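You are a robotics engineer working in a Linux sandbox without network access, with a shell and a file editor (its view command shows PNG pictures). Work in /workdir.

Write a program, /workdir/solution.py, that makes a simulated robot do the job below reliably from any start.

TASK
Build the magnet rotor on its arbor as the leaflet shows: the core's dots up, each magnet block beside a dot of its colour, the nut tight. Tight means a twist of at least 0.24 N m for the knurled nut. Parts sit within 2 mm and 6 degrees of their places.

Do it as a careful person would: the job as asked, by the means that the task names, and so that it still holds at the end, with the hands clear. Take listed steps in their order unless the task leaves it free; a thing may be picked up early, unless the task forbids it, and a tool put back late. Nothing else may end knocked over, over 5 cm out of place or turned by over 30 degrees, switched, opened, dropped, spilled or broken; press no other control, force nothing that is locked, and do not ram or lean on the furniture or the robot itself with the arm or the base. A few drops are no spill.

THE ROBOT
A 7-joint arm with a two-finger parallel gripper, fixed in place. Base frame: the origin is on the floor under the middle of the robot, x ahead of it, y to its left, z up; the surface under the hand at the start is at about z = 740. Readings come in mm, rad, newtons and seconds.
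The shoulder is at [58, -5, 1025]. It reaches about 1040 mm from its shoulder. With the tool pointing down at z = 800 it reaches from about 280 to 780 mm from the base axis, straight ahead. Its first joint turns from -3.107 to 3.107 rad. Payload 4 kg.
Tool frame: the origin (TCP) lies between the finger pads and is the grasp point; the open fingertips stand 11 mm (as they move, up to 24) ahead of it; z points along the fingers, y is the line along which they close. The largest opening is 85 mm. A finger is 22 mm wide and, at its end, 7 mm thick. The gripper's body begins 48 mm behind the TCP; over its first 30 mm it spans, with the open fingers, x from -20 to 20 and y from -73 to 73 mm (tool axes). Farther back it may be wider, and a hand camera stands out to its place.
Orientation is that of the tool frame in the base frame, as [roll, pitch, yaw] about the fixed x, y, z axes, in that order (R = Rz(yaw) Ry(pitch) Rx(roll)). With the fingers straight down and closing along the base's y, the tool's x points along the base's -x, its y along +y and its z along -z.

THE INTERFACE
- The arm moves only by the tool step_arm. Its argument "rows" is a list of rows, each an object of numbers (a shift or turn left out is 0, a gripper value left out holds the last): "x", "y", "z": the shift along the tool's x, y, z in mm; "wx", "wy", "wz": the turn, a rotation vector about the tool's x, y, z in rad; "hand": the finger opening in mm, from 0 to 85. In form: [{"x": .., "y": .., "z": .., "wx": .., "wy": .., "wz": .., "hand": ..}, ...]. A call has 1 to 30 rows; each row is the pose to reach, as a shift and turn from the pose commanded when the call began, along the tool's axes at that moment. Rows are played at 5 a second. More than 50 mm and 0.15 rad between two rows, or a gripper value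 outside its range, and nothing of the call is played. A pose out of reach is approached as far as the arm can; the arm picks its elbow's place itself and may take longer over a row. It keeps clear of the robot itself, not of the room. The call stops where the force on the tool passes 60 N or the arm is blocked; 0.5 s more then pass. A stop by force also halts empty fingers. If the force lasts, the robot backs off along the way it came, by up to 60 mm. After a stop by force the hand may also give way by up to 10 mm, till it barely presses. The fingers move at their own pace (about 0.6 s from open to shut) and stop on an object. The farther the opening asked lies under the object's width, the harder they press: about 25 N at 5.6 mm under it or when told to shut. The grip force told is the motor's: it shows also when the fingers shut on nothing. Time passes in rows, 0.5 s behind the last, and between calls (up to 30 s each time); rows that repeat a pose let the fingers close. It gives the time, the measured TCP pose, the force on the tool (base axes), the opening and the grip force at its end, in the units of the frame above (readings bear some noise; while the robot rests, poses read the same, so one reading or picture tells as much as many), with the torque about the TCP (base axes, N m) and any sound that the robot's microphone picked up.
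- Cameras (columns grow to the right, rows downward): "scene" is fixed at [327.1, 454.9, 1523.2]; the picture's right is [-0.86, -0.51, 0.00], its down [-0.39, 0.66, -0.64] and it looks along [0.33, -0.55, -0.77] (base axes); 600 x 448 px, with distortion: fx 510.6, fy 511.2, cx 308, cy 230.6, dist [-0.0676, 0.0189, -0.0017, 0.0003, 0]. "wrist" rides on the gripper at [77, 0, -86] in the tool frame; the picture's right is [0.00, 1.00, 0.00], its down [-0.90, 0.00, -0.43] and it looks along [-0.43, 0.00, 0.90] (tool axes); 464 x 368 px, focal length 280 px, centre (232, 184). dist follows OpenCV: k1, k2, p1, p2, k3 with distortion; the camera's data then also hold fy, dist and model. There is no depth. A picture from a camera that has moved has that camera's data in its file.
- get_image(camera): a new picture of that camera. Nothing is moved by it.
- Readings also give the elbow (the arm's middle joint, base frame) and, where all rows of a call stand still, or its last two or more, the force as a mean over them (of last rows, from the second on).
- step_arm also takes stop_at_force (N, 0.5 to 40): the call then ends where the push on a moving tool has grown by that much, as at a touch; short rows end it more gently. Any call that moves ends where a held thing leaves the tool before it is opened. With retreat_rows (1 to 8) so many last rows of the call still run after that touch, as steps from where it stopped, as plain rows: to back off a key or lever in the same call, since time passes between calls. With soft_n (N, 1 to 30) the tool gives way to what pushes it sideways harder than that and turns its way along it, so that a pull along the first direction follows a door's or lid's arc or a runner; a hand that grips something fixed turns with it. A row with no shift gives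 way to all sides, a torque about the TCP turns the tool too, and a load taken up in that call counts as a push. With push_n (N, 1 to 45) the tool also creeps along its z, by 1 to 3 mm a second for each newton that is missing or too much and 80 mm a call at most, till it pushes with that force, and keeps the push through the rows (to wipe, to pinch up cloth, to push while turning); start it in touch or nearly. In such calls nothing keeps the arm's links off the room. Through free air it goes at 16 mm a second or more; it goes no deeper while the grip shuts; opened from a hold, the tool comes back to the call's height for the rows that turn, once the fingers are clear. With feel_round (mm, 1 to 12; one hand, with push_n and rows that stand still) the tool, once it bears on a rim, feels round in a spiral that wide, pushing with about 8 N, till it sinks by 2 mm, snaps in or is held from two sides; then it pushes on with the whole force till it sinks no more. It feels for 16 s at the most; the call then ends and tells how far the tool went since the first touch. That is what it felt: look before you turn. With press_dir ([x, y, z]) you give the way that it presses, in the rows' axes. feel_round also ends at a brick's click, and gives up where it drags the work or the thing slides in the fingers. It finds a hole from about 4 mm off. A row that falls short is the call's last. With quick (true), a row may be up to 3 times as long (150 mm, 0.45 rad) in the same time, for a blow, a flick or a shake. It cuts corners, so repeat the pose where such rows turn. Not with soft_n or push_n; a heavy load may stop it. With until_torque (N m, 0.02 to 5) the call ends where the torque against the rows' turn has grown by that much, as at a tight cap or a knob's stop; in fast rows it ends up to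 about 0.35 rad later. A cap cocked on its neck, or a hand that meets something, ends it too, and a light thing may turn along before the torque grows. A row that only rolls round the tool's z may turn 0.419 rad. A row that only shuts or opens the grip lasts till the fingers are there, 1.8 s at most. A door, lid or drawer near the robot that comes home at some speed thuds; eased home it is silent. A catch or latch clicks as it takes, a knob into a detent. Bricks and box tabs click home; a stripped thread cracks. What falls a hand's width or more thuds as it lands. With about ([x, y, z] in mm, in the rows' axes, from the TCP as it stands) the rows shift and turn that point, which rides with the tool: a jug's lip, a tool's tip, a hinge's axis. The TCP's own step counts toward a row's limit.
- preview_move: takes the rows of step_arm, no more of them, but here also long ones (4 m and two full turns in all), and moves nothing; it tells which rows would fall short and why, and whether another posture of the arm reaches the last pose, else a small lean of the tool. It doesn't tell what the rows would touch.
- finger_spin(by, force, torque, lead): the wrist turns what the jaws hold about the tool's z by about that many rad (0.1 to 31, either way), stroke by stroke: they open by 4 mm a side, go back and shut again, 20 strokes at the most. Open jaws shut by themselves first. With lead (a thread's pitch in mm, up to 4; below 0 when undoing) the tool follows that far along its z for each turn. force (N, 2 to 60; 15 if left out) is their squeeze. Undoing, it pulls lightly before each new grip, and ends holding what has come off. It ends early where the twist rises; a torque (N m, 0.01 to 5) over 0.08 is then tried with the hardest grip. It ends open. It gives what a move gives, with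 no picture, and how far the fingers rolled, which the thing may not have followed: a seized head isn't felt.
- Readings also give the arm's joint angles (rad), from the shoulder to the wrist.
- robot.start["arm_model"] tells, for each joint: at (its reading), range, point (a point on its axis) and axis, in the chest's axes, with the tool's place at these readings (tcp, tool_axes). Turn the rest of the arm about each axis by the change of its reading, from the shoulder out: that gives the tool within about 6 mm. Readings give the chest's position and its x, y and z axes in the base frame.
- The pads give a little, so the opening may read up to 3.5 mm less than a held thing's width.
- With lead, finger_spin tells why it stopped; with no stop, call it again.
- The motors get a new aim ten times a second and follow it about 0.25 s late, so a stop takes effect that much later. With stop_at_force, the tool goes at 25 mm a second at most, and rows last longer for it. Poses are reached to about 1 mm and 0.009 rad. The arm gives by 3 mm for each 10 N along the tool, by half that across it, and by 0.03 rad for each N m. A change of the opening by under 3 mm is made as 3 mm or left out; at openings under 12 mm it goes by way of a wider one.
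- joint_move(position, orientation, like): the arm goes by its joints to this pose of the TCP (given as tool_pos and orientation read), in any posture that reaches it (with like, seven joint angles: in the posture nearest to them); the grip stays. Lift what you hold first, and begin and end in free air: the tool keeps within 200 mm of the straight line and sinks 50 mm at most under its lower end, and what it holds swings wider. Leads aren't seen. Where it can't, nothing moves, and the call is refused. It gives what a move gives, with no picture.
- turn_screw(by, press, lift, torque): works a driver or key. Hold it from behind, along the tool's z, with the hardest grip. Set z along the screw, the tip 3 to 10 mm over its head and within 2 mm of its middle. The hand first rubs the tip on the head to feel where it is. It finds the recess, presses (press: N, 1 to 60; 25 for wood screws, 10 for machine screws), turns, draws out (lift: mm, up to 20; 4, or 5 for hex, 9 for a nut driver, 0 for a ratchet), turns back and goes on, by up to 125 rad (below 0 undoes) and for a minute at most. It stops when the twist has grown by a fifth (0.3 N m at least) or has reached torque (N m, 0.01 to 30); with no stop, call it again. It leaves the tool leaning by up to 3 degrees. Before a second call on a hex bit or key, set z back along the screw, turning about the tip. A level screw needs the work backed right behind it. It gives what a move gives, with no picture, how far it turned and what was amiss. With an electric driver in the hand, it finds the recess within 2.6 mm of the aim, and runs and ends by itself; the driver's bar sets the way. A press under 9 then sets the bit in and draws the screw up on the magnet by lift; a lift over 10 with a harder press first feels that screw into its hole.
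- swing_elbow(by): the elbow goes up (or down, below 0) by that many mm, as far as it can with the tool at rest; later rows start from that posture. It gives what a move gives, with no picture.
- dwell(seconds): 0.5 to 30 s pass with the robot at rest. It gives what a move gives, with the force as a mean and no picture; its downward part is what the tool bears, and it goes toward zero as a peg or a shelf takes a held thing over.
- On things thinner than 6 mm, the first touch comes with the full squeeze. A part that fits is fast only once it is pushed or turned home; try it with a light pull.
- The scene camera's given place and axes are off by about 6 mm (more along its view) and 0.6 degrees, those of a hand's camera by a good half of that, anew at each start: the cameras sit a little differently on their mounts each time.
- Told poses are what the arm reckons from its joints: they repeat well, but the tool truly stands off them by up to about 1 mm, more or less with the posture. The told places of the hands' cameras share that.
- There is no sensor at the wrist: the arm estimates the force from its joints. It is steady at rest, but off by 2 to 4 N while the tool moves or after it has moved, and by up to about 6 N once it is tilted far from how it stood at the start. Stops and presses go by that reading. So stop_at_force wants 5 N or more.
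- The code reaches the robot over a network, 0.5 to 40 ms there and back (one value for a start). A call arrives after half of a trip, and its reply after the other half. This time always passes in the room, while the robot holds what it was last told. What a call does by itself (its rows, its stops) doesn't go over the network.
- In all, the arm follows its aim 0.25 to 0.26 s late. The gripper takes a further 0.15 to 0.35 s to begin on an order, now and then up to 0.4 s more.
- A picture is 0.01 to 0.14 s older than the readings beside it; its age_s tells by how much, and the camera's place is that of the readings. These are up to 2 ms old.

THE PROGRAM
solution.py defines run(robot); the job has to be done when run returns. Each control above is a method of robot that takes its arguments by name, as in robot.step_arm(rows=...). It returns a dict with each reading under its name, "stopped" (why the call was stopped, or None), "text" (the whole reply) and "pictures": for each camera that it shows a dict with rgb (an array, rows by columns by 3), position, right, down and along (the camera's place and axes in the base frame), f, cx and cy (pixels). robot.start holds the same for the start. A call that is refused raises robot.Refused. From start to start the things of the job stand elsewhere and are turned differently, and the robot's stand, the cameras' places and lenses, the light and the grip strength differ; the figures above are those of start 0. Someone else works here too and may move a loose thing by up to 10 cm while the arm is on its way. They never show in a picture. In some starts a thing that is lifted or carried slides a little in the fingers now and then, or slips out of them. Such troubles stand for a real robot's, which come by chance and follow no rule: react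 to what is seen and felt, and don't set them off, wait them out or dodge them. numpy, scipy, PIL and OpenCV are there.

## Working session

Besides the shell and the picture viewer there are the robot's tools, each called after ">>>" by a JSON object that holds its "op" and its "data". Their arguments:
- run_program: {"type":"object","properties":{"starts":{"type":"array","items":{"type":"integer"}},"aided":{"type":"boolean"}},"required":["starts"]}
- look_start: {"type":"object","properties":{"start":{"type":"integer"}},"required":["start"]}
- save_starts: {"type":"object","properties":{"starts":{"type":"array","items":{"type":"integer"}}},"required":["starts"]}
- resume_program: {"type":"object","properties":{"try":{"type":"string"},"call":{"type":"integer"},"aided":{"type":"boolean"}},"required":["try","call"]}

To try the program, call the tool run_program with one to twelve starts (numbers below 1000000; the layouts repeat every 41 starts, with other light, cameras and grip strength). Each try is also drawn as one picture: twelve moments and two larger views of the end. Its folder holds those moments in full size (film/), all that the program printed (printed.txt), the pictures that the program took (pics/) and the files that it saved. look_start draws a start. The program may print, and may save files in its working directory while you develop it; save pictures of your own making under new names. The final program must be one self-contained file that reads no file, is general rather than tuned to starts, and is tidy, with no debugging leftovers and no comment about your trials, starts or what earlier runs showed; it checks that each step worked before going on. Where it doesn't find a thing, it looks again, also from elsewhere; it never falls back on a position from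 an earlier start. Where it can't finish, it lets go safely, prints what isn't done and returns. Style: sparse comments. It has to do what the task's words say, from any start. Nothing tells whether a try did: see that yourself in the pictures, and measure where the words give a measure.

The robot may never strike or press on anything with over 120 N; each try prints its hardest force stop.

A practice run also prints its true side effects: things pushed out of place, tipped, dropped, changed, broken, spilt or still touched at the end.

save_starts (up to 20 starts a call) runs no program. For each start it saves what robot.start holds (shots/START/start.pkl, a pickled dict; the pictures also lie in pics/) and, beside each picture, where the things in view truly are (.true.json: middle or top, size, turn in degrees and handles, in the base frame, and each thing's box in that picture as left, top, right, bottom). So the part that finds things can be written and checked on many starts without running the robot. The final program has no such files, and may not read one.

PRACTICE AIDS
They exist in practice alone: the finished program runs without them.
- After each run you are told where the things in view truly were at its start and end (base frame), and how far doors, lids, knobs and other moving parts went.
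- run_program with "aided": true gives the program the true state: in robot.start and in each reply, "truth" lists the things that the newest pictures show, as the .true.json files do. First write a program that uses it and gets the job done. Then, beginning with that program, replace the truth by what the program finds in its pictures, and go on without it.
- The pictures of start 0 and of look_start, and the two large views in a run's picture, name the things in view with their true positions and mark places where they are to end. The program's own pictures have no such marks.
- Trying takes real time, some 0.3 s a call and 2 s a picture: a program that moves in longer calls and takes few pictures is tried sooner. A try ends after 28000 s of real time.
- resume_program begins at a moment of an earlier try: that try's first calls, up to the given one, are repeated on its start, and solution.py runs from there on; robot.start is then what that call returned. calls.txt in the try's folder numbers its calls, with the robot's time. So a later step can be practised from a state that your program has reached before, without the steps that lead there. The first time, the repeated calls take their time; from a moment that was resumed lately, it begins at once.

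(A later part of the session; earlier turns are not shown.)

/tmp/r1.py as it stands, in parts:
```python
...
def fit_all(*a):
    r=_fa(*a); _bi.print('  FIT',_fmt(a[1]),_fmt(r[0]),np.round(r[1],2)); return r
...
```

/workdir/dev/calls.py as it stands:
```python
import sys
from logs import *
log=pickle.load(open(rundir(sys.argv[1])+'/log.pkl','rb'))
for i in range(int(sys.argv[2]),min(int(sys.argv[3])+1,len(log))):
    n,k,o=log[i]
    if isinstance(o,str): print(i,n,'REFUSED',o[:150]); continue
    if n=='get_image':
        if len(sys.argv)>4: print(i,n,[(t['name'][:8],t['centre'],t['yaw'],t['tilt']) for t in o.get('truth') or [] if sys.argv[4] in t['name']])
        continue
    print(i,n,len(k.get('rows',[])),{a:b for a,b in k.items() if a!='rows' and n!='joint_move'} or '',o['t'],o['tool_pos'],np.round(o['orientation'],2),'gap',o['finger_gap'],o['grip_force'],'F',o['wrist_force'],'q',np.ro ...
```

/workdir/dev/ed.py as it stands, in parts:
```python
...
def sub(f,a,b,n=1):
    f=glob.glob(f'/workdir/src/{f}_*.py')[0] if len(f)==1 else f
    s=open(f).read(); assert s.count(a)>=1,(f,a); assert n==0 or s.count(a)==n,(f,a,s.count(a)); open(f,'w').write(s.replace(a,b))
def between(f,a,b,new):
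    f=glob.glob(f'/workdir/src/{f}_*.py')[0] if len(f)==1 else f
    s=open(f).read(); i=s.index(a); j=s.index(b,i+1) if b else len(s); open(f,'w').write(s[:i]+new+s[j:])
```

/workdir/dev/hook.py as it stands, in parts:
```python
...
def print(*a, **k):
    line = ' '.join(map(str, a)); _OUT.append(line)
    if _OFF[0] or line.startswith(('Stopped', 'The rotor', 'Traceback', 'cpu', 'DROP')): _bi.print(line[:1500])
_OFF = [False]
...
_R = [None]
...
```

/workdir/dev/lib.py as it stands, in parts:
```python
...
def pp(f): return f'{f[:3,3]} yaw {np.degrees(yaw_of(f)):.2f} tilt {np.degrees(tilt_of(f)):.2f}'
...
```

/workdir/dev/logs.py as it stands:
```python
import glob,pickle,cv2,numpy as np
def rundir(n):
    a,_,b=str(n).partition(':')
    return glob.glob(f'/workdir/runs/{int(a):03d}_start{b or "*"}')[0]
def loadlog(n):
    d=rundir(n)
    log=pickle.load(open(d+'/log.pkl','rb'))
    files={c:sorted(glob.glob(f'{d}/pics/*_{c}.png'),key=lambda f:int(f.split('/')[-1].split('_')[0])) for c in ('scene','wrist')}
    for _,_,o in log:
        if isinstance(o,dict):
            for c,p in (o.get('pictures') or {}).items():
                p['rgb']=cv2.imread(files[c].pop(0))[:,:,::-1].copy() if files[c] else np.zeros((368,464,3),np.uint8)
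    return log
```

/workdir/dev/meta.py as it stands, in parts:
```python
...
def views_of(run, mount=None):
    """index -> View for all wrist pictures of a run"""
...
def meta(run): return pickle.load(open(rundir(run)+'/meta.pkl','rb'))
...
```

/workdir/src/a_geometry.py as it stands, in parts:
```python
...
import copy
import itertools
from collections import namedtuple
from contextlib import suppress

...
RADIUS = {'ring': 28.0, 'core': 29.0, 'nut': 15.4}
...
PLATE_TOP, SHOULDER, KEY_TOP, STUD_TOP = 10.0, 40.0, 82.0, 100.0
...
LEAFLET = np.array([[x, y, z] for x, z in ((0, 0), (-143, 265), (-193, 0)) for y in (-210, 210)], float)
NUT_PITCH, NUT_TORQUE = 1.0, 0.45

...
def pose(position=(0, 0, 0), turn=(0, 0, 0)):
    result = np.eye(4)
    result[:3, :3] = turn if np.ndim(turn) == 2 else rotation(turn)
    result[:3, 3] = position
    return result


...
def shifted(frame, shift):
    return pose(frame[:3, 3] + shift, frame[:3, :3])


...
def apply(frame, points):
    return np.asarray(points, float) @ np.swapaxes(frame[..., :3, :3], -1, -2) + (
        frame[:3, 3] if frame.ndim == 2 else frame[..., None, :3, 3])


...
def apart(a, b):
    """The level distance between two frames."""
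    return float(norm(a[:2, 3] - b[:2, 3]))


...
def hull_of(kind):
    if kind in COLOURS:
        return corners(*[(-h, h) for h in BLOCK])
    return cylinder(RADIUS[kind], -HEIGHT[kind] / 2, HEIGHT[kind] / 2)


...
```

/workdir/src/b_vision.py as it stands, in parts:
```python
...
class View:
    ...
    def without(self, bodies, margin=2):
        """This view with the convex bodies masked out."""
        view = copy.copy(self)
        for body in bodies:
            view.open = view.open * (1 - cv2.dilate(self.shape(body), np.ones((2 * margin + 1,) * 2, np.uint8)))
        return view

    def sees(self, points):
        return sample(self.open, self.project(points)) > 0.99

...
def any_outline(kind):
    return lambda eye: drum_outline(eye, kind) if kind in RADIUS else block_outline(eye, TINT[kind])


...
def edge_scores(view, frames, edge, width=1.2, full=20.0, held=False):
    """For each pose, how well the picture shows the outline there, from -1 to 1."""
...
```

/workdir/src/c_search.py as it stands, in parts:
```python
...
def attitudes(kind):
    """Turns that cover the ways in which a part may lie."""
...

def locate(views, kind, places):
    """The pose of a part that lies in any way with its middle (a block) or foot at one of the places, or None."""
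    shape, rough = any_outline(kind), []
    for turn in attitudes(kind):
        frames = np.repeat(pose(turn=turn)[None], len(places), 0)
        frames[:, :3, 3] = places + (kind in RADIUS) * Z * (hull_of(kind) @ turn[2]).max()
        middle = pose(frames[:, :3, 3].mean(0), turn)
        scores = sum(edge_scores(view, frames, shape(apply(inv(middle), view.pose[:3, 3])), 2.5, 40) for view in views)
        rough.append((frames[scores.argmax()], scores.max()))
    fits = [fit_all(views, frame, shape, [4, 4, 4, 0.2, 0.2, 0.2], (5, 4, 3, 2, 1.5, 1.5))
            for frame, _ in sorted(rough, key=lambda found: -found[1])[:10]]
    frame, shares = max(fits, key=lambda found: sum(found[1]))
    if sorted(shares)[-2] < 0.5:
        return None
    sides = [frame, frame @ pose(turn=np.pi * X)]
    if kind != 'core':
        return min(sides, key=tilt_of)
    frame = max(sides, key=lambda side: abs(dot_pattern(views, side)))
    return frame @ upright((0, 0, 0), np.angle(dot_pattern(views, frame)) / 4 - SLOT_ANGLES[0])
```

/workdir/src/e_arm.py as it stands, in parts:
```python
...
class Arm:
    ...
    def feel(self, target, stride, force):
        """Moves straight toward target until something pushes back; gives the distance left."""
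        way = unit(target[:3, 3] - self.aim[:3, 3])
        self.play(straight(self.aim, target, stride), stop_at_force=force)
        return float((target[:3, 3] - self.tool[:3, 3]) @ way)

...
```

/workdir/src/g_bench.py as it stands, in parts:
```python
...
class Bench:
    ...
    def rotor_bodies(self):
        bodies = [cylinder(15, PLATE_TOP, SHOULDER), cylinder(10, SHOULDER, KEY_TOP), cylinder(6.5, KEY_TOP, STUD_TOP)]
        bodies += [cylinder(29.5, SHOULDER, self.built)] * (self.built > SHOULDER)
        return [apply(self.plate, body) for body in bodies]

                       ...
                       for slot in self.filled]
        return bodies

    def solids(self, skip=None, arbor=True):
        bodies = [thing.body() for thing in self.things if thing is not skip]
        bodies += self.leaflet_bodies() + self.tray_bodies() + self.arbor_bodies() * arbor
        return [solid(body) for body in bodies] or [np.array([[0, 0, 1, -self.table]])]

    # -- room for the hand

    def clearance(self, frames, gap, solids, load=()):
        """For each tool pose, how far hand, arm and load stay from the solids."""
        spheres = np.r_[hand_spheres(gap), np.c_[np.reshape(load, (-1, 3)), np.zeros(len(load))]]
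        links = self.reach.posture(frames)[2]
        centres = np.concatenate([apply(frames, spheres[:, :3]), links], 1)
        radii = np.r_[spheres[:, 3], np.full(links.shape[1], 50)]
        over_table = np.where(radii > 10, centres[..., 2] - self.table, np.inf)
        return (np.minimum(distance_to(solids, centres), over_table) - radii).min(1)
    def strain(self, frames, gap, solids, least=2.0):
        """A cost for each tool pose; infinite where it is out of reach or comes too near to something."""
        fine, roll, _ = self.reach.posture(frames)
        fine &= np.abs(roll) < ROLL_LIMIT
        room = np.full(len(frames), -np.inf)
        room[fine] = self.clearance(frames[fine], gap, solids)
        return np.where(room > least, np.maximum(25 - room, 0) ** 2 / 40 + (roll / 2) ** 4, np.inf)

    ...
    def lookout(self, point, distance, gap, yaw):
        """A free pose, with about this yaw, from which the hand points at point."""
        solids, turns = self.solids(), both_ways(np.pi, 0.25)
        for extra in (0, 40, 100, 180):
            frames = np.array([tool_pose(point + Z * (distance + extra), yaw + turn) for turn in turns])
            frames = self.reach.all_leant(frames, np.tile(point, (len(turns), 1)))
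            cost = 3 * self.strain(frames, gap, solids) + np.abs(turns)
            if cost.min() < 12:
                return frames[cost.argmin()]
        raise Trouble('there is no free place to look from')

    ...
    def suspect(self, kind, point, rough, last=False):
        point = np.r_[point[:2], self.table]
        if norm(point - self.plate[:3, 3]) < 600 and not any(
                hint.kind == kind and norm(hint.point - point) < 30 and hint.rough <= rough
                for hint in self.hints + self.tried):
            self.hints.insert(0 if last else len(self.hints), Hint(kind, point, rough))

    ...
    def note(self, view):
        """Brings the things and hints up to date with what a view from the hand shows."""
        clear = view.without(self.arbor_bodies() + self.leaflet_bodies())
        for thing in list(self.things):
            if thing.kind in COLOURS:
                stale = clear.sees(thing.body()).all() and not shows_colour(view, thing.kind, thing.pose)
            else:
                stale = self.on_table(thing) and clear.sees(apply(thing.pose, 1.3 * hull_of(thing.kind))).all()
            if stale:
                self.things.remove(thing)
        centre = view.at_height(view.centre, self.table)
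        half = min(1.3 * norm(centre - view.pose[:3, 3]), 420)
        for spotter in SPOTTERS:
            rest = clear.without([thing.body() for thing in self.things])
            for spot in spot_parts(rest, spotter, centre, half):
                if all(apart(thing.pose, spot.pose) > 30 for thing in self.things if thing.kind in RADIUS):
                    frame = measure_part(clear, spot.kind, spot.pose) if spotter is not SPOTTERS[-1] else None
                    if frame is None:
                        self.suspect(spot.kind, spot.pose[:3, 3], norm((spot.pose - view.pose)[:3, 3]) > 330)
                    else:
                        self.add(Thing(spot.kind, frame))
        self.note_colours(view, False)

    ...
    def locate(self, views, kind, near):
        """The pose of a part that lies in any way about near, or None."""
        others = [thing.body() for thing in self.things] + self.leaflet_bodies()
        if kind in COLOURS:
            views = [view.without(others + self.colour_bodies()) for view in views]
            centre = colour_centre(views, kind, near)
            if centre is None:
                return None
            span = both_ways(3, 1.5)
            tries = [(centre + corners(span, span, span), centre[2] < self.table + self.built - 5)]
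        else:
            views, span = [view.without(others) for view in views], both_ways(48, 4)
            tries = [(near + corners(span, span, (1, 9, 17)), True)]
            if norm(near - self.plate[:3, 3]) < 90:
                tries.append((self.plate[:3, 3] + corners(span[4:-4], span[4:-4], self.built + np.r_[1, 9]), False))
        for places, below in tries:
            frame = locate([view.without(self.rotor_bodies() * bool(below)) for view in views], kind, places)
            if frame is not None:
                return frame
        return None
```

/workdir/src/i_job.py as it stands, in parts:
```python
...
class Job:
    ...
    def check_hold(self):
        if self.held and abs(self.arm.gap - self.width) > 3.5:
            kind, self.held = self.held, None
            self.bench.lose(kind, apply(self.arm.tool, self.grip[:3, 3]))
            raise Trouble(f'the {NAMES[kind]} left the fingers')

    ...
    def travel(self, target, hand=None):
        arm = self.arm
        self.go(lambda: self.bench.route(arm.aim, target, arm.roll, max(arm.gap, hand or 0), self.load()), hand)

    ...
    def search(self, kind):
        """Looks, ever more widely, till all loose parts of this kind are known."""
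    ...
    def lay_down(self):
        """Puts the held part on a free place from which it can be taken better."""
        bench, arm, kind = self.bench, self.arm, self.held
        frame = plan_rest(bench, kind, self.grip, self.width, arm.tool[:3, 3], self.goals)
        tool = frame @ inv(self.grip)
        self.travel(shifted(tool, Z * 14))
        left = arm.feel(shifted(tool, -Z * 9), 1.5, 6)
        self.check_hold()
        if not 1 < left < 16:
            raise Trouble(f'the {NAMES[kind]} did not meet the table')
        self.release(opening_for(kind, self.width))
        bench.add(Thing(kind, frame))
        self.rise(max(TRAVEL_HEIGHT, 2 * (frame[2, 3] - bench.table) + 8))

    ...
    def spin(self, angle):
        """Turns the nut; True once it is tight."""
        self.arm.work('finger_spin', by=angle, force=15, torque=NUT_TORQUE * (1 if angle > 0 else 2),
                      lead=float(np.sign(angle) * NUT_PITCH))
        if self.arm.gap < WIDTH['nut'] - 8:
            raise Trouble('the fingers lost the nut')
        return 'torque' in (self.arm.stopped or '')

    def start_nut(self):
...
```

```bash
cd /workdir/dev; cat hook.py ed.py t_loc.py meta.py lib.py; ls; ls ../runs | tail -20
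```

```text
# ================= development hook (not part of the solution)
import pickle as _pk, time as _tm, traceback as _tb, builtins as _bi
np.set_printoptions(suppress=True, precision=2, linewidth=200)
_OUT = []
def print(*a, **k):
    line = ' '.join(map(str, a)); _OUT.append(line)
    if _OFF[0] or line.startswith(('Stopped', 'The rotor', 'Traceback', 'cpu', 'DROP')): _bi.print(line[:1500])
_OFF = [False]
class _Rec:
    def __init__(s, r):
        s.r, s.log, s.start, s.Refused, s.t, s.truth = r, [], r.start, r.Refused, 0, {}
        s.log.append(('start', {}, s.pack(r.start)))
    def pack(s, o):
        o = dict(o)
        if o.get('pictures'):
            o['pictures'] = {c: dict(p, rgb=None) for c, p in o['pictures'].items()}
        return o
    def __getattr__(s, n):
        def f(**k):
            try: o = getattr(s.r, n)(**k)
            except s.Refused as e:
                print('REFUSED', n, e); s.log.append((n, k, str(e))); raise
            s.log.append((n, k, s.pack(o))); s.t = o.get('t', s.t); s.last = o
            if o.get('stopped') and 'as much as was asked' not in o['stopped']: print(f'   #{len(s.log)-1} {n} STOP', o['stopped'][:160], o['tool_pos'], o['finger_gap'])
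            snd = {a: b for a, b in o.items() if 'sound' in a or 'heard' in a}
            if snd: print(f'   #{len(s.log)-1} SOUND', snd)
            return o
        return f
def _fmt(v):
    if isinstance(v, np.ndarray) and v.shape == (4, 4): return f'<{v[:3,3].round(1)} y{np.degrees(yaw_of(v)):.1f} t{np.degrees(min(tilt_of(v), np.pi-tilt_of(v))):.1f}>'
    if isinstance(v, np.ndarray): return str(v.round(1)) if v.size < 8 else f'[{len(v)}]'
    if isinstance(v, Thing): return f'{v.kind}{_fmt(v.pose)}'
    if isinstance(v, Plan): return f'stage{v.stage} {_fmt(v.thing)} grasp{_fmt(v.grasp)} w{v.width} {"" if v.way[2] == 1 else v.way}'
    if isinstance(v, (list, tuple)): return '(' + ' '.join(map(_fmt, v)) + ')' if len(v) < 14 else f'[{len(v)}]'
    if isinstance(v, float): return f'{v:.2f}'
    if isinstance(v, (View, Job, Arm, Bench)) or callable(v): return ''
    return str(v)
_R = [None]
def _trace(owner, name, enter=False, args=True):
    f = owner[name] if isinstance(owner, dict) else getattr(owner, name)
    def g(*a, **k):
        tag = lambda: f'#{len(_R[0].log)-1} {_R[0].t:.0f}s {name} ' + (' '.join(filter(None, map(_fmt, a))) if args else '')
        if enter: print('==', tag())
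        try: r = f(*a, **k)
        except Trouble as e:
            if not getattr(e, 'told', 0): e.told = 1; print('!!', tag(), 'TROUBLE', e)
            raise
        if not enter: print('  ', tag(), '->', _fmt(r))
        return r
    if isinstance(owner, dict): owner[name] = g
    else: setattr(owner, name, g)
for _n in ('build', 'lay_down', 'survey', 'inspect', 'press_block'): _trace(Job, _n, True)
for _n in ('choose', 'is_in', 'find_arbor', 'spin', 'take'): _trace(Job, _n, args=_n != 'take')
for _n in ('measure_grip',): _trace(Job, _n, args=False)
for _n in ('remeasure', 'locate'): _trace(Bench, _n, args=False)
_trace(Bench, 'lose', True)
_trace(Arm, 'feel', args=False)
for _n in ('key_direction', 'calibrate', 'measure_on_shaft', 'confirm', 'plan_rest', 'block_level', 'measure_held'): _trace(globals(), _n, args=False)
_th = Bench.take_hint
def _take_hint(self, kind):
    h = _th(self, kind)
    if h: print('   hint', h.kind, h.point.round(), 'rough' if h.rough else 'fine')
    return h
Bench.take_hint = _take_hint
_DROP = {}
_travel = Job.travel
def _tv(self, target, hand=None):
    if self.held and _DROP.get(self.held, 0) and _DROP['rng'].random() < _DROP[self.held] and _DROP['left'] > 0:
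        fr = self.bench.route(self.arm.aim, target, self.arm.roll, self.arm.gap, self.load())
        if len(fr) > 5:
            k = int(_DROP['rng'].integers(1, len(fr))); _DROP['left'] -= 1
            self.arm.play(fr[:k]); self.check_hold()
            print('DROP', self.held, f'#{len(_R[0].log)}', _fmt(self.arm.tool @ self.grip))
            self.arm.play(fr[k:k + 2], min(85, self.arm.gap + 25)); self.arm.set_hand(0); self.check_hold()
    return _travel(self, target, hand)
Job.travel = _tv
_route = Bench.route
def _rt(self, start, end, roll, gap, load=()):
    fr = _route(self, start, end, roll, gap, load); p = np.array([f[:3, 3] for f in fr] or [end[:3, 3]])
    if p[:, 2].max() > max(start[2, 3], end[2, 3]) + 25: print('   route', _fmt(start), _fmt(end), 'top', p[:, 2].max().round(), 'len', norm(np.diff(p, axis=0), axis=1).sum().round())
    return fr
Bench.route = _rt
_note = Bench.note
def _nt(self, view):
    old = list(self.things); _note(self, view)
    f = lambda ts: ' '.join(f'{t.kind}{t.pose[:3,3].round().astype(int)}' for t in ts).replace('[ ', '[').replace('  ', ' ')
    print(f'   #{len(_R[0].log)-1} note +', f([t for t in self.things if t not in old]), '-', f([t for t in old if t not in self.things]), 'hints', ' '.join(h.kind[:2] for h in self.hints), 'pockets', len(self.pockets))
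Bench.note = _nt
_J = []
_init = Job.__init__
def _in(self, r): _init(self, r); _J.append(self)
Job.__init__ = _in
_run = run
def run(robot):
    _OFF[0] = type(robot).__name__ == 'Replay'; _R[0] = r = _Rec(robot); t = _tm.process_time()
    _DROP['rng'] = np.random.default_rng(int(abs(robot.start['tool_pos'][0] * 977 + robot.start['tool_pos'][1] * 131)) + _DROP.get('seed', 0)); _DROP.setdefault('left', 0)
    try: _run(r)
    except Exception: print(_tb.format_exc())
    print('cpu', round(_tm.process_time() - t), 'calls', len(r.log), 'pics', sum(l[0] == 'get_image' for l in r.log))
    if not _OFF[0]: _pk.dump(_J and (_J[0].eye.mount, _J[0].bench.plate), open('meta.pkl', 'wb')); _pk.dump(r.log, open('log.pkl', 'wb')); open('trace.txt', 'w').write('\n'.join(_OUT) + '\n')
import glob
def sub(f,a,b,n=1):
    f=glob.glob(f'/workdir/src/{f}_*.py')[0] if len(f)==1 else f
    s=open(f).read(); assert s.count(a)>=1,(f,a); assert n==0 or s.count(a)==n,(f,a,s.count(a)); open(f,'w').write(s.replace(a,b))
def between(f,a,b,new):
    f=glob.glob(f'/workdir/src/{f}_*.py')[0] if len(f)==1 else f
    s=open(f).read(); i=s.index(a); j=s.index(b,i+1) if b else len(s); open(f,'w').write(s[:i]+new+s[j:])
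from meta import *
run,kind,built=sys.argv[1],sys.argv[2],float(sys.argv[3]); ks=[int(a) for a in sys.argv[4].split(',')]; near=np.array([float(a) for a in sys.argv[5].split(',')])
V,log=views_of(run); m,plate=meta(run); b=Bench(log[0][2]); b.plate=plate; b.built=built
views=[V[k] for k in ks]; t=time.time(); f=b.locate(views,kind,near); print('found',None if f is None else pp(f),time.time()-t)
name={'ring':'end ring','core':'rotor core','nut':'knurled nut'}.get(kind,'magnet block')
T=[t for v in views for t in v.truth if t['name']==name and norm(np.array(t['centre'][:2])-near[:2])<80]; print(T[:1])
if T:
    g=upright(T[0]['centre']); g2,sh=fit_all([v.without(b.rotor_bodies()) for v in views],g,any_outline(kind),[4,4,4,.2,.2,.2],(5,4,3,2,1.5,1.5)); print('from truth',pp(g2),sh)
    print([edge_scores(v,[g2],any_outline(kind)(apply(inv(g2),v.pose[:3,3])),2.5,40) for v in views])
    if f is None: f=g2
ims=[]
for v in views:
    u=v.project(f[:3,3]).astype(int); x0,y0=np.clip(u-50,0,[364,268]); v=copy.copy(v); v.rgb=255*(v.rgb.clip(0,255)/255)**0.55
    ims.append(draw(v,[(f,any_outline(kind))],3.5,(x0,y0,x0+100,y0+100)))
tile(ims,4)
from lib import *
from logs import *
import os
def views_of(run, mount=None):
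    """index -> View for all wrist pictures of a run"""
    log=loadlog(run); eye=Eye(); out={}; last=None
    f=rundir(run)+'/meta.pkl'
    if mount is None and os.path.exists(f): mount=pickle.load(open(f,'rb'))[0]
    if mount is not None: eye.mount=mount
    for i,(n,k,o) in enumerate(log):
        if isinstance(o,str): continue
        if n!='get_image' and 'tool_pos' in o: last=o
        p=(o.get('pictures') or {}).get('wrist')
        if p is not None:
            tool=pose(last['tool_pos'],Rotation.from_euler('xyz',last['orientation']).as_matrix())
            v=eye.view(p,tool,last['finger_gap']); v.gap=last['finger_gap']; v.force=last['grip_force']; v.truth=o.get('truth') or []; out[i]=v
    return out,log
def meta(run): return pickle.load(open(rundir(run)+'/meta.pkl','rb'))
if __name__=='__main__':
    import re
    for d in sorted(glob.glob('/workdir/runs/01[34]_*')):
        run=d.split('/')[-1].replace('_start',':')
        V,log=views_of(run,MOUNT); m=rough_mount(V[0],V[0].gap)
        V,log=views_of(run,m); ks=sorted(V)[2:6]
        txt=open(d+'/printed.txt').read(); c=[float(x) for x in re.search(r'calibrate.*?> <\[(.*?)\]',txt).group(1).split()]
        yaw=float(re.search(r'key_direction  -> (\S+)',txt).group(1))
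        mount,plate,sh=calibrate([V[k] for k in ks],V[ks[0]].gap,upright(c,yaw))
        pickle.dump((mount,upright(plate[:3,3],yaw_of(plate))),open(d+'/meta.pkl','wb')); print(run,mount[:3,3],pp(plate),np.round(sh,2))
import glob,pickle,json,sys,time
src=''.join(open(f).read() for f in sorted(glob.glob('/workdir/src/*.py')))
exec(compile(src,'sol','exec'))
np.set_printoptions(suppress=True,precision=2,linewidth=170)
def shot(s,cam='scene'):
    d=pickle.load(open(f'/workdir/shots/{s}/start.pkl','rb'))
    return View(d['pictures'][cam]),json.load(open(f'/workdir/shots/{s}/pics/000_{cam}.true.json'))['things'],d
def rec(eye,name):
    d=pickle.load(open(f'/workdir/runs/{name}.pkl','rb'))
    tool=pose(d['tool_pos'],Rotation.from_euler('xyz',d['orientation']).as_matrix())
    v=eye.view(d['pic'],tool,d['gap']); v.gap=d['gap']; v.truth=d.get('truth'); return v
def draw(v,items,scale=2,crop=None,mask=True,label=''):
    im=v.rgb[:,:,::-1].clip(0,255).astype(np.uint8).copy()
    if mask: im[(v.open<0.5)&(cv2.dilate(v.open,np.ones((3,3),np.uint8))>0.5)]=(255,0,255)
    x0,y0,x1,y1=crop or (0,0,im.shape[1],im.shape[0])
    im=cv2.resize(im[y0:y1,x0:x1],None,fx=scale,fy=scale,interpolation=cv2.INTER_CUBIC)
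    for frame,mk in items:
        e=mk(apply(inv(frame),v.pose[:3,3]))
        for u in v.project(apply(frame,e.points)):
            cv2.circle(im,tuple(np.round(((u-[x0,y0]+0.5)*scale-0.5)*16).astype(int).tolist()),14,(0,255,0),-1,cv2.LINE_AA,4)
    cv2.putText(im,label,(3,14),0,0.45,(0,255,255),1)
    return im
def tile(ims,cols,out='/workdir/pics/a.png'):
    h=max(i.shape[0] for i in ims);w=max(i.shape[1] for i in ims)
    W=np.zeros(((len(ims)+cols-1)//cols*h,cols*w,3),np.uint8)
    for k,i in enumerate(ims): W[(k//cols)*h:(k//cols)*h+i.shape[0],(k%cols)*w:(k%cols)*w+i.shape[1]]=i
    cv2.imwrite(out,W)
def pp(f): return f'{f[:3,3]} yaw {np.degrees(yaw_of(f)):.2f} tilt {np.degrees(tilt_of(f)):.2f}'
from logs import loadlog
base.py
cal4.npy
calls.py
ed.py
ev1.py
ev2.py
ex1.py
ex2.py
ex3.py
ex4.py
ex5.py
ex6.py
ex7.py
fit1.py
fit2.py
geo.py
hook.py
ins.py
layouts.pkl
lib.py
logs.py
meta.py
mkset.py
mont.py
mount0.npy
mount4.npy
ov2.py
ov3.py
ov4.py
pics.py
replay.py
set1.pkl
slides.py
t1.py
t2.py
t3.py
t4.py
t5.py
t6.py
t7.py
t8.py
t_loc.py
t_plan.py
t_scene.py
014_start11
014_start12
014_start13
014_start14
014_start2
014_start3
014_start5
014_start6
014_start7
014_start8
014_start9
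015_start10
015_start11
015_start12
015_start2
015_start25
015_start5
015_start6
015_start8
016_start10
```

```bash
cd /workdir/dev; sed -n '/build nut/,$p' ../runs/015_start6/trace.txt | head -70 | cut -c1-220; python3 t_loc.py 15:6 nut 86 264,266,268,270 654,-58,740.8; cat /tmp/r1.py; cat replay.py
```

```text
== #220 309s build nut 92.00
   #220 309s choose nut -> stage1 nut<[ 737.6 -291.1  746.7] y-0.0 t0.0> grasp<[ 738.5 -291.4  766.8] y-20.0 t4.6> w31.0 
   #222 312s remeasure  -> <[ 737.9 -290.9  746.5] y0.0 t0.0>
   #224 315s feel  -> -0.04
   #225 315s confirm  -> <[ 738.1 -290.9  746.6] y0.0 t0.2>
   #227 318s take  -> True
== #227 318s lay_down 
   #227 318s plan_rest  -> <[ 721.  -260.6  746.8] y-2.4 t0.0>
   #229 323s feel  -> 8.02
   #231 325s choose nut -> stage0 nut<[ 721.  -260.6  746.8] y-2.4 t0.0> grasp<[ 721.  -260.6  766. ] y-22.4 t0.0> w31.0 
   #233 326s remeasure  -> <[ 721.3 -261.2  746.9] y-2.4 t0.0>
   #235 329s feel  -> -0.07
   #236 329s confirm  -> <[ 721.4 -261.   746.7] y-2.4 t0.3>
   #238 332s take  -> True
   #239 step_arm STOP stopped in row 8: the held thing left the tool; the commanded pose is now the measured one [673.2, -105.8, 796.3] 0.0
== #239 335s lose nut [ 673.4 -105.8  776.7]
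   hint nut [ 673. -106.  741.] rough
   #243 note + nut[686 -157 747] -  hints ri co co co pockets 8
   #243 339s choose nut -> stage0 nut<[ 685.9 -157.3  746.7] y-0.0 t0.0> grasp<[ 685.9 -157.3  766. ] y-10.0 t0.0> w31.0 
   #245 341s remeasure  -> <[ 686.1 -157.5  747. ] y-0.0 t0.0>
   #247 344s feel  -> 0.19
   #248 344s confirm  -> <[ 686.6 -157.6  747.2] y-0.0 t0.1>
   #250 347s take  -> True
   #251 step_arm STOP stopped in row 10: the held thing left the tool; the commanded pose is now the measured one [644.9, -17.6, 881.5] 0.0
   #251 SOUND {'heard': 'thud'}
== #251 350s lose nut [645.6 -17.8 862. ]
   #254 352s measure_on_shaft  -> None
   #256 354s measure_on_shaft  -> None
   #256 354s is_in nut 92.00 -> False
   hint nut [646. -18. 741.] rough
   #258 note + nut[654 -58 747] -  hints ri co co co pockets 8
   #258 356s choose nut -> stage1 nut<[654.4 -58.  746.8] y-0.0 t0.0> grasp<[654.4 -69.4 765.4] y-90.0 t5.7> w31.0 
   #260 362s remeasure  -> None
== #260 362s lose nut [654.4 -58.  746.8] True
   #260 362s take  -> False
   hint nut [654. -58. 741.] rough
   #262 note +  -  hints ri co co co pockets 8
   hint nut [654. -58. 741.] fine
== #262 364s inspect nut [654.4 -58.  740.8]
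   #270 372s locate  -> None
   #270 note +  -  hints ri co co co pockets 8
   #270 note +  -  hints ri co co co pockets 8
   #270 note + nut[653 -57 747] -  hints ri co co co pockets 8
   #270 note +  -  hints ri co co co pockets 8
   #270 372s choose nut -> stage1 nut<[652.8 -56.9 746.8] y-0.0 t0.0> grasp<[652.8 -68.3 767.1] y-90.0 t5.7> w31.0 
   #272 384s remeasure  -> <[655.6 -48.8 747.3] y-0.0 t0.0>
   #272 384s take  -> False
   #272 384s choose nut -> stage1 nut<[655.6 -48.8 747.3] y-0.0 t0.0> grasp<[654.4 -47.1 773.8] y-54.9 t17.2> w31.0 
   route <[652.8 -68.3 819.8] y-90.0 t5.7> <[654.4 -47.1 819.8] y-54.9 t17.2> top 850.0 len 73.0
   #274 387s remeasure  -> None
== #274 387s lose nut [655.6 -48.8 747.3] True
   #274 387s take  -> False
   hint nut [656. -49. 741.] rough
   #276 note +  -  hints ri co co co pockets 8
   hint nut [656. -49. 741.] fine
== #276 389s inspect nut [655.6 -48.8 740.8]
   #284 396s locate  -> None
   #284 note +  -  hints ri co co co pockets 8
   #284 note +  -  hints ri co co co pockets 8
   #284 note + nut[653 -57 747] -  hints ri co co co pockets 8
   #284 note +  -  hints ri co co co pockets 8
   #284 396s choose nut -> stage1 nut<[652.9 -57.1 746.8] y0.0 t0.0> grasp<[652.9 -68.4 767.1] y-90.0 t5.7> w31.0 
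   #286 408s remeasure  -> <[655.6 -48.9 747.3] y0.0 t0.0>
   #286 408s take  -> False
   #286 408s choose nut -> stage1 nut<[655.6 -48.9 747.3] y0.0 t0.0> grasp<[654.3 -47.3 773.8] y-52.2 t17.2> w31.0 
   route <[652.9 -68.4 819.7] y-90.0 t5.7> <[654.3 -47.3 819.8] y-52.2 t17.2> top 850.0 len 73.0
   #288 411s remeasure  -> None
   #290 414s feel  -> 0.21
   #291 414s confirm  -> None
   #293 417s take  -> True
found [655.84 -54.2  757.  ] yaw -154.91 tilt 0.84 5.920213460922241
[{'name': 'knurled nut', 'centre': [655.0, -54.0, 756.0], 'size': [31.0, 31.0, 12.0], 'yaw': -143.0, 'tilt': 0, 'foot_top_z': [750.0, 762.0]}]
from truth [655.83 -54.2  756.99] yaw -0.74 tilt 0.88 [np.float64(0.7090909090909091), np.float64(0.6481481481481481), np.float64(0.8148148148148148), np.float64(0.851063829787234)]
[array([0.35]), array([0.39]), array([0.45]), array([0.46])]
import sys; sys.path.insert(0,'/workdir/dev'); sys.argv=['x']
exec(open('/workdir/dev/replay.py').read().split("if __name__")[0])
_l=Bench.locate
def L(self,views,kind,near):
    _bi.print('LOC',kind,near,[_fmt(t) for t in self.things],self.built)
    return _l(self,views,kind,near)
Bench.locate=L
_fa=fit_all
def fit_all(*a):
    r=_fa(*a); _bi.print('  FIT',_fmt(a[1]),_fmt(r[0]),np.round(r[1],2)); return r
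try: run(Replay('15:6',271))
except End: pass
import sys,glob,pickle
exec(compile(''.join(open(f).read() for f in sorted(glob.glob('/workdir/src/*.py'))+['/workdir/dev/hook.py']),'/workdir/solution.py','exec'))
class End(BaseException): pass
from logs import loadlog
unpack=lambda o:o
class Replay:
    offline=1
    class Refused(Exception): pass
    def __init__(s,n,stop=1e9): s.log=loadlog(n); s.start=unpack(s.log[0][2]); s.i=0; s.stop=stop
    def __getattr__(s,n):
        def f(**k):
            s.i+=1
            if s.i>=len(s.log) or s.i>s.stop or s.log[s.i][0]!=n: raise End(f'{s.i} {n}')
            if isinstance(s.log[s.i][2],str): raise s.Refused(s.log[s.i][2])
            return unpack(s.log[s.i][2])
        return f
if __name__=='__main__':
    try: run(Replay(sys.argv[1],int(sys.argv[2]) if len(sys.argv)>2 else 1e9))
    except End as e: print('END',e)
```

View /workdir/pics/a.png

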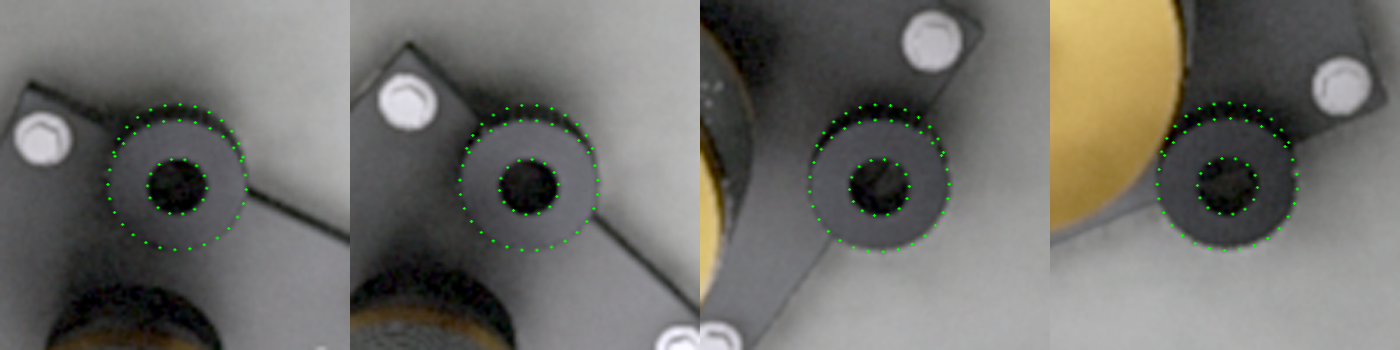

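```bash
cd /workdir/dev; cat > /tmp/e1.py <<'EOF'
import sys; sys.path.insert(0,'/workdir/dev')
from ed import *
sub('b','''    def sees(self, points):''','''    def brightened(self):
        """This view with its dark tones spread out."""
        view = copy.copy(self)
        view.rgb = 16 * np.sqrt(np.maximum(self.rgb, 0) + 4)
        return view

    def sees(self, points):''')
between('c','def locate(views','    frame, shares = max(fits','''def locate(views, kind, places, is_free):
    """The pose of a part that lies in any way with its middle (a block) or foot at one of the places, or None."""
    shape, rough = any_outline(kind), []
    clear = [view.brightened() if kind in ('core', 'nut') else view for view in views]
    for turn in attitudes(kind):
        frames = np.repeat(pose(turn=turn)[None], len(places), 0)
        frames[:, :3, 3] = places + (kind in RADIUS) * Z * (hull_of(kind) @ turn[2]).max()
        middle, frames = pose(frames[:, :3, 3].mean(0), turn), frames[is_free(frames, 5)]
        if len(frames):
            scores = sum(edge_scores(view, frames, shape(apply(inv(middle), view.pose[:3, 3])), 2.5, 40)
                         for view in clear)
            rough.append((frames[scores.argmax()], scores.max()))
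    rough.sort(key=lambda found: -found[1])
    # Each of the best places gets a few tries, so that one false place cannot take them all.
    rough = [frame for k, (frame, _) in enumerate(rough)
             if sum(apart(frame, better) < 10 for better, _ in rough[:k]) < (5 if kind in RADIUS else 10)]
    fits = [fit_all(clear, frame, shape, [4, 4, 4, 0.2, 0.2, 0.2], (5, 4, 3, 2, 1.5, 1.5)) for frame in rough[:12]]
    fits = [found for found in fits if is_free(found[0][None], 3)[0]]
    if not fits:
        return None
''')
sub('g','''    # -- room for the hand
''','''    def has_room(self, kind, frames, overlap):
        """For each pose of a loose part, whether it reaches less deep than this into table and plate."""
        points = apply(inv(self.plate) @ frames, hull_of(kind))
        in_plate = np.minimum(55 - np.abs(points[..., :2]).max(-1), PLATE_TOP - points[..., 2])
        return np.maximum(in_plate, -points[..., 2]).max(-1) < overlap

    # -- room for the hand
''')
sub('g','''            frame = locate([view.without(self.rotor_bodies() * bool(below)) for view in views], kind, places)
''','''            frame = locate([view.without(self.rotor_bodies() * bool(below)) for view in views], kind, places,
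                           lambda frames, overlap: self.has_room(kind, frames, overlap))
''')
sub('g','''                    if frame is None:
                        self.suspect(spot.kind''','''                    if frame is None or not self.has_room(spot.kind, frame[None], 2)[0]:
                        self.suspect(spot.kind''')
sub('g','''            cost = 3 * self.strain(frames, gap, solids) + np.abs(turns)
            if cost.min() < 12:''','''            cost = 3 * self.strain(frames, gap, solids) + 4 * np.abs(turns)
            if cost.min() < 18:''')
sub('i',"by=angle, force=15, torque","by=angle, force=25, torque")
EOF
python3 /tmp/e1.py; python3 /tmp/r1.py 2>&1 | tail -22 | cut -c1-200; python3 calls.py 16:10 0 999 | tail -12 | cut -c1-400
```

```text
== #0 0s survey 
   #4 12s find_arbor  -> <[642.9  -0.1 741.5] y-0.1 t0.0>Traceback (most recent call last):
  File "/workdir/dev/calls.py", line 3, in <module>
    log=pickle.load(open(rundir(sys.argv[1])+'/log.pkl','rb'))
                    ~~~~^^^^^^^^^^^^^^^^^^^^^^^^^^^^^^^^^^^^^
FileNotFoundError: [Errno 2] No such file or directory: '/workdir/runs/016_start10/log.pkl'
```

```bash
cd /workdir/dev; cat >> hook.py <<'EOF'
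_loc = Bench.locate
def _lc(self, views, kind, near):
    if not _OFF[0]:
        vs = [dict(v.__dict__, rgb=v.rgb.astype(np.float16), open=v.open.astype(bool), frame=v.frame.astype(bool)) for v in views]
        b = dict(self.__dict__, reach=None, things=[(t.kind, t.pose) for t in self.things], hints=[], tried=[])
        truth = [t for l in _R[0].log[-8:] if not isinstance(l[2], str) for t in l[2].get('truth') or []]
        _pk.dump((b, vs, kind, near, truth), open(f'loc_{len(_R[0].log)-1}.pkl', 'wb'))
    return _loc(self, views, kind, near)
Bench.locate = _lc
EOF
cat > /tmp/t2.py <<'EOF'
import sys; sys.path.insert(0,'/workdir/dev')
from meta import *
V,log=views_of('15:6'); m,plate=meta('15:6'); b=Bench(log[0][2]); b.built=86
rng=np.random.default_rng(0)
for ks in ([264,266,268,270],[278,280,282,284]):
  for k in range(3):
    b.plate=shifted(plate,rng.normal(0,.3,3)); t=time.time()
    f=b.locate([V[k] for k in ks],'nut',np.r_[np.array([654,-58])+rng.uniform(-15,15,2),b.table]); print(None if f is None else pp(f),round(time.time()-t,1))
EOF
python3 /tmp/t2.py; cat ../runs/016_start10/printed.txt | cut -c1-300 | head -20; grep -h "finger_spin STOP" ../runs/015_*/trace.txt | cut -c1-250 | sort | uniq | head -30
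```

```text
[655.96 -54.03 756.94] yaw -0.18 tilt 1.61 4.8
[655.96 -54.03 756.94] yaw -0.19 tilt 1.61 4.5
[655.96 -54.03 756.93] yaw 154.08 tilt 1.57 4.3
[655.9  -53.92 756.58] yaw -103.04 tilt 1.14 4.5
[655.9  -53.93 756.58] yaw 154.08 tilt 1.10 4.8
[655.9  -53.93 756.57] yaw -0.21 tilt 1.07 4.7
[-0.05, -0.16, 0.02] [(116.0, 832.0)]
shut [0.0, -0.42, 0.14] 31.3 [(116.0, 832.0)]
0 0.28 -1.161 31.3 None [(116.0, 832.0)]
1 0.46 -1.166 31.3 None [(116.0, 832.0)]
2 0.48 -1.171 31.3 None [(116.0, 832.0)]
3 0.43 -1.175 31.3 None [(116.0, 832.0)]
4 0.45 -1.18 31.3 None [(116.0, 832.0)]
5 0.43 -1.185 31.3 None [(116.0, 832.0)]
6 0.49 -1.195 31.3 None [(116.0, 832.0)]
7 0.49 -1.206 31.3 None [(115.0, 832.0)]
8 0.52 -1.218 31.6 None [(115.0, 832.0)]
9 0.51 -1.234 31.6 None [(115.0, 832.0)]
10 0.46 -1.248 31.6 None [(115.0, 832.0)]
11 0.44 -1.262 31.6 None [(115.0, 832.0)]
12 0.34 -1.269 31.6 None [(115.0, 832.0)]
13 0.39 -1.285 31.6 None [(115.0, 832.0)]
open [0.04, 0.12, 0.0] [(115.0, 832.0)]
   #198 finger_spin STOP the twist at the wrist rose to the torque asked for [150.0, -590.3, 851.6] 47.9
   #218 finger_spin STOP the twist at the wrist rose to the torque asked for [641.2, 100.2, 854.6] 47.1
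   #233 finger_spin STOP the twist at the wrist rose to the torque asked for [690.8, -49.6, 853.2] 47.4
   #247 finger_spin STOP it turns too hard, or the strokes slip, at about 0.41 N m [640.3, 49.8, 855.6] 48.1
   #256 finger_spin STOP the twist at the wrist rose to the torque asked for [689.2, 99.3, 853.2] 47.3
   #260 finger_spin STOP the twist at the wrist rose to the torque asked for [640.6, 50.4, 853.0] 46.8
   #261 finger_spin STOP the twist at the wrist rose to the torque asked for [640.2, 49.8, 856.6] 46.7
   #264 finger_spin STOP the twist at the wrist rose to the torque asked for [659.3, 250.3, 853.7] 47.2
```

```bash
cd /workdir/dev; cat > /tmp/e2.py <<'EOF'
import sys; sys.path.insert(0,'/workdir/dev')
from ed import *
sub('a','import itertools\n','import itertools\nimport re\n')
sub('a','NUT_PITCH, NUT_TORQUE = 1.0, 0.45','NUT_PITCH, NUT_TORQUE, LEAST_TORQUE = 1.0, 0.45, 0.32')
sub('i','''        return 'torque' in (self.arm.stopped or '')
''','''        slipped = re.search(r'at about (\\d+\\.\\d+) N m', self.arm.stopped or '')
        return float(slipped[1]) >= LEAST_TORQUE if slipped else 'torque' in (self.arm.stopped or '')
''')
sub('i','''        self.travel(shifted(tool, Z * 14))
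        left = arm.feel(shifted(tool, -Z * 9), 1.5, 6)
        self.check_hold()
        if not 1 < left < 16:
            raise''','''        self.travel(shifted(tool, Z * 16))
        for _ in range(2):
            height = arm.feel(shifted(tool, -Z * 24), 1.5, 6) - 24
            self.check_hold()
            if height < 5:
                break
        if height < -23:
            raise''')
EOF
python3 /tmp/e2.py; grep -n -B14 -A22 "^== #206" ../runs/015_start2/trace.txt | cut -c1-200; echo; grep -n -B14 -A16 "^== #192" ../runs/015_start6/trace.txt | cut -c1-200; echo;  grep -n -B10 -A22 "#159" ../runs/015_start8/trace.txt | cut -c1-200
```

```text
148-   #188 274s choose ring -> stage0 ring<[695.  -36.2 744.1] y27.1 t0.0> grasp<[695.  -36.2 762. ] y-102.9 t0.0> w55.0 
149-   #190 278s remeasure  -> <[695.3 -36.  743.8] y28.6 t0.2>
150-   #192 281s feel  -> -0.31
151-   #193 281s confirm  -> <[695.1 -36.1 743.8] y29.0 t0.4>
152-   #195 285s take  -> True
153-   #196 step_arm STOP stopped in row 12: the held thing left the tool; the commanded pose is now the measured one [693.0, 28.1, 855.2] 0.0
154-== #196 288s lose ring [693.1  28.  837.4]
155-   #200 292s measure_on_shaft  -> None
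156-   #202 294s measure_on_shaft  -> None
157-   #202 294s is_in ring 82.00 -> False
158-   hint ring [693.  28. 740.] rough
159-   #204 note + ring[692 17 745] nut[789 -9 746] - nut[789 -9 746] hints nu pockets 8
160-   #204 296s choose ring -> stage0 ring<[691.7  16.6 744.7] y86.6 t0.0> grasp<[691.7  16.6 762.6] y-93.4 t0.0> w55.0 
161-   #206 301s remeasure  -> None
162:== #206 301s lose ring [691.7  16.6 744.7] True
163-   #206 301s take  -> False
164-   hint ring [692.  17. 740.] rough
165-   #208 note + ring[692 18 745] nut[789 -9 746] - nut[789 -9 746] hints nu pockets 8
166-   #208 302s choose ring -> stage0 ring<[692.5  17.7 745.1] y84.2 t0.0> grasp<[692.5  17.7 763. ] y-95.8 t0.0> w55.0 
167-   #210 305s remeasure  -> None
168-   #212 308s feel  -> -0.26
169-   #213 308s confirm  -> <[693.6  18.9 745.1] y83.4 t0.1>
170-   #215 311s take  -> True
171-   #217 315s measure_held  -> <[ 0.9  0.  13.8] y-178.2 t11.5>
172-   #217 315s measure_grip  -> <[ 0.9  0.  13.8] y-178.2 t11.5>
173-   #219 319s feel  -> 6.27
174-   #221 321s measure_held  -> <[ 0.7 -0.1 14. ] y-178.7 t11.4>
175-   #221 321s measure_grip  -> <[ 0.7 -0.1 14. ] y-178.7 t11.4>
176-   #223 325s feel  -> 6.16
177-   #227 329s measure_on_shaft  -> <[690.   99.9 823.3] y-180.0 t0.5>
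178-   #227 329s is_in ring 82.00 -> True
179-== #227 329s build nut 92.00
180-   #227 329s choose nut -> stage1 nut<[788.7  -9.3 746.3] y-0.0 t0.0> grasp<[789.6  -9.3 766.4] y-0.0 t4.6> w31.0 
181-   #229 331s remeasure  -> <[789.5  -9.8 746.5] y-0.0 t0.1>
182-   #231 334s feel  -> -0.29
183-   #232 334s confirm  -> <[790.   -9.9 746.6] y-0.0 t0.0>
184-   #234 337s take  -> True

135-   #175 252s choose ring -> stage0 ring<[441.8  97.7 744. ] y-145.4 t0.0> grasp<[441.8  97.7 761.9] y34.6 t0.0> w55.0 
136-   #177 254s remeasure  -> <[441.7  97.4 744.2] y-145.6 t0.1>
137-   #179 257s feel  -> 0.11
138-   #180 257s confirm  -> <[441.3  97.5 744.6] y-145.6 t0.2>
139-   #182 260s take  -> True
140-   #183 step_arm STOP stopped in row 12: the held thing left the tool; the commanded pose is now the measured one [602.2, 18.5, 877.1] 8.4
141-== #183 263s lose ring [601.6  18.4 859.5]
142-   #185 264s measure_on_shaft  -> None
143-   #187 267s measure_on_shaft  -> None
144-   #187 267s is_in ring 82.00 -> False
145-   hint ring [602.  18. 741.] rough
146-   #190 note + ring[562 -15 745] -  hints nu co co nu pockets 8
147-   #190 269s choose ring -> stage1 ring<[562.4 -15.1 744.8] y178.0 t0.0> grasp<[564.7 -15.2 764.2] y-2.0 t9.2> w55.0 
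148-   #192 272s remeasure  -> None
149:== #192 272s lose ring [562.4 -15.1 744.8] True
150-   #192 272s take  -> False
151-   hint ring [562. -15. 741.] rough
152-   #194 note + ring[563 -15 745] -  hints nu co co nu co pockets 8
153-   #194 274s choose ring -> stage1 ring<[562.5 -15.2 744.8] y177.0 t0.0> grasp<[564.9 -15.3 764.2] y-3.0 t9.2> w55.0 
154-   #196 276s remeasure  -> None
155-   #198 279s feel  -> -0.44
156-   #199 279s confirm  -> None
157-   #201 282s take  -> True
158-== #201 282s lay_down 
159-   #201 282s plan_rest  -> <[501.  -20.6 744.8] y-180.0 t0.0>
160-   #203 287s feel  -> 7.69
161-   #205 290s choose ring -> stage0 ring<[501.  -20.6 744.8] y-180.0 t0.0> grasp<[501.  -20.6 762.7] y-30.0 t0.0> w55.0 
162-   #207 292s remeasure  -> <[503.1 -20.5 744.7] y-178.1 t0.1>
163-   #209 295s feel  -> -0.62
164-   #210 295s confirm  -> <[503.2 -20.5 744.5] y-178.5 t0.1>
165-   #212 298s take  -> True

116-   #149 236s remeasure  -> <[655.5 272.  760. ] y180.0 t0.0>
117-   #151 239s take  -> True
118-   #152 step_arm STOP stopped in row 12: the held thing left the tool; the commanded pose is now the measured one [639.8, 72.6, 900.1] 0.0
119-== #152 242s lose blue [640.2  73.  870.3]
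120-   #155 244s block_level  -> None
121-   #155 244s block_level  -> None
122-   #157 246s block_level  -> None
123-   #157 246s block_level  -> None
124-   #157 246s is_in blue 63.00 -> False
125-   hint blue [640.  73. 741.] rough
126:   #159 note +  -  hints ri nu co co nu co co bl pockets 8
127-   hint blue [639.  98. 741.] fine
128:== #159 248s inspect blue [638.9  98.3 741.1]
129-   #167 259s locate  -> <[642.8  96.9 765.6] y50.4 t0.2>
130-   #167 259s choose blue -> stage1 blue<[642.8  96.9 765.6] y50.4 t0.0> grasp<[647.1 102.  797.4] y50.4 t16.0> w14.0 
131-   #169 267s remeasure  -> <[642.6  96.4 765.6] y49.3 t0.1>
132-   #171 270s feel  -> -0.12
133-   #172 270s remeasure  -> <[642.6  97.  765.6] y49.3 t0.2>
134-   #174 272s take  -> True
135-== #174 272s lay_down 
136-   #174 272s plan_rest  -> <[500.6 109.6 756.1] y22.5 t0.0>
137-   route <[646.9 101.5 813.4] y49.3 t16.1> <[506.3 111.9 802.1] y22.5 t16.0> top 850.0 len 179.0
138-   #176 278s feel  -> 8.35
139-   #178 281s choose blue -> stage0 blue<[500.6 109.6 756.1] y22.5 t0.0> grasp<[500.6 109.6 785.8] y22.5 t0.0> w14.0 
140-   #180 283s remeasure  -> <[500.8 109.5 756.1] y24.1 t0.0>
141-   #182 286s feel  -> -0.38
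142-   #183 286s remeasure  -> <[500.9 109.8 756. ] y24.9 t0.1>
143-   #185 288s take  -> True
144-   #187 291s measure_held  -> <[ 1.1 -0.3 29.3] y-0.1 t0.2>
145-   #187 291s measure_grip  -> <[ 0.8 -0.1 29.3] y-0.0 t0.1>
146-   #189 296s feel  -> 0.18
147-   #193 300s block_level  -> None
148-   #193 300s block_level  -> 0.00
149-   #193 300s is_in blue 63.00 -> True
150-== #193 300s build blue 63.00
```

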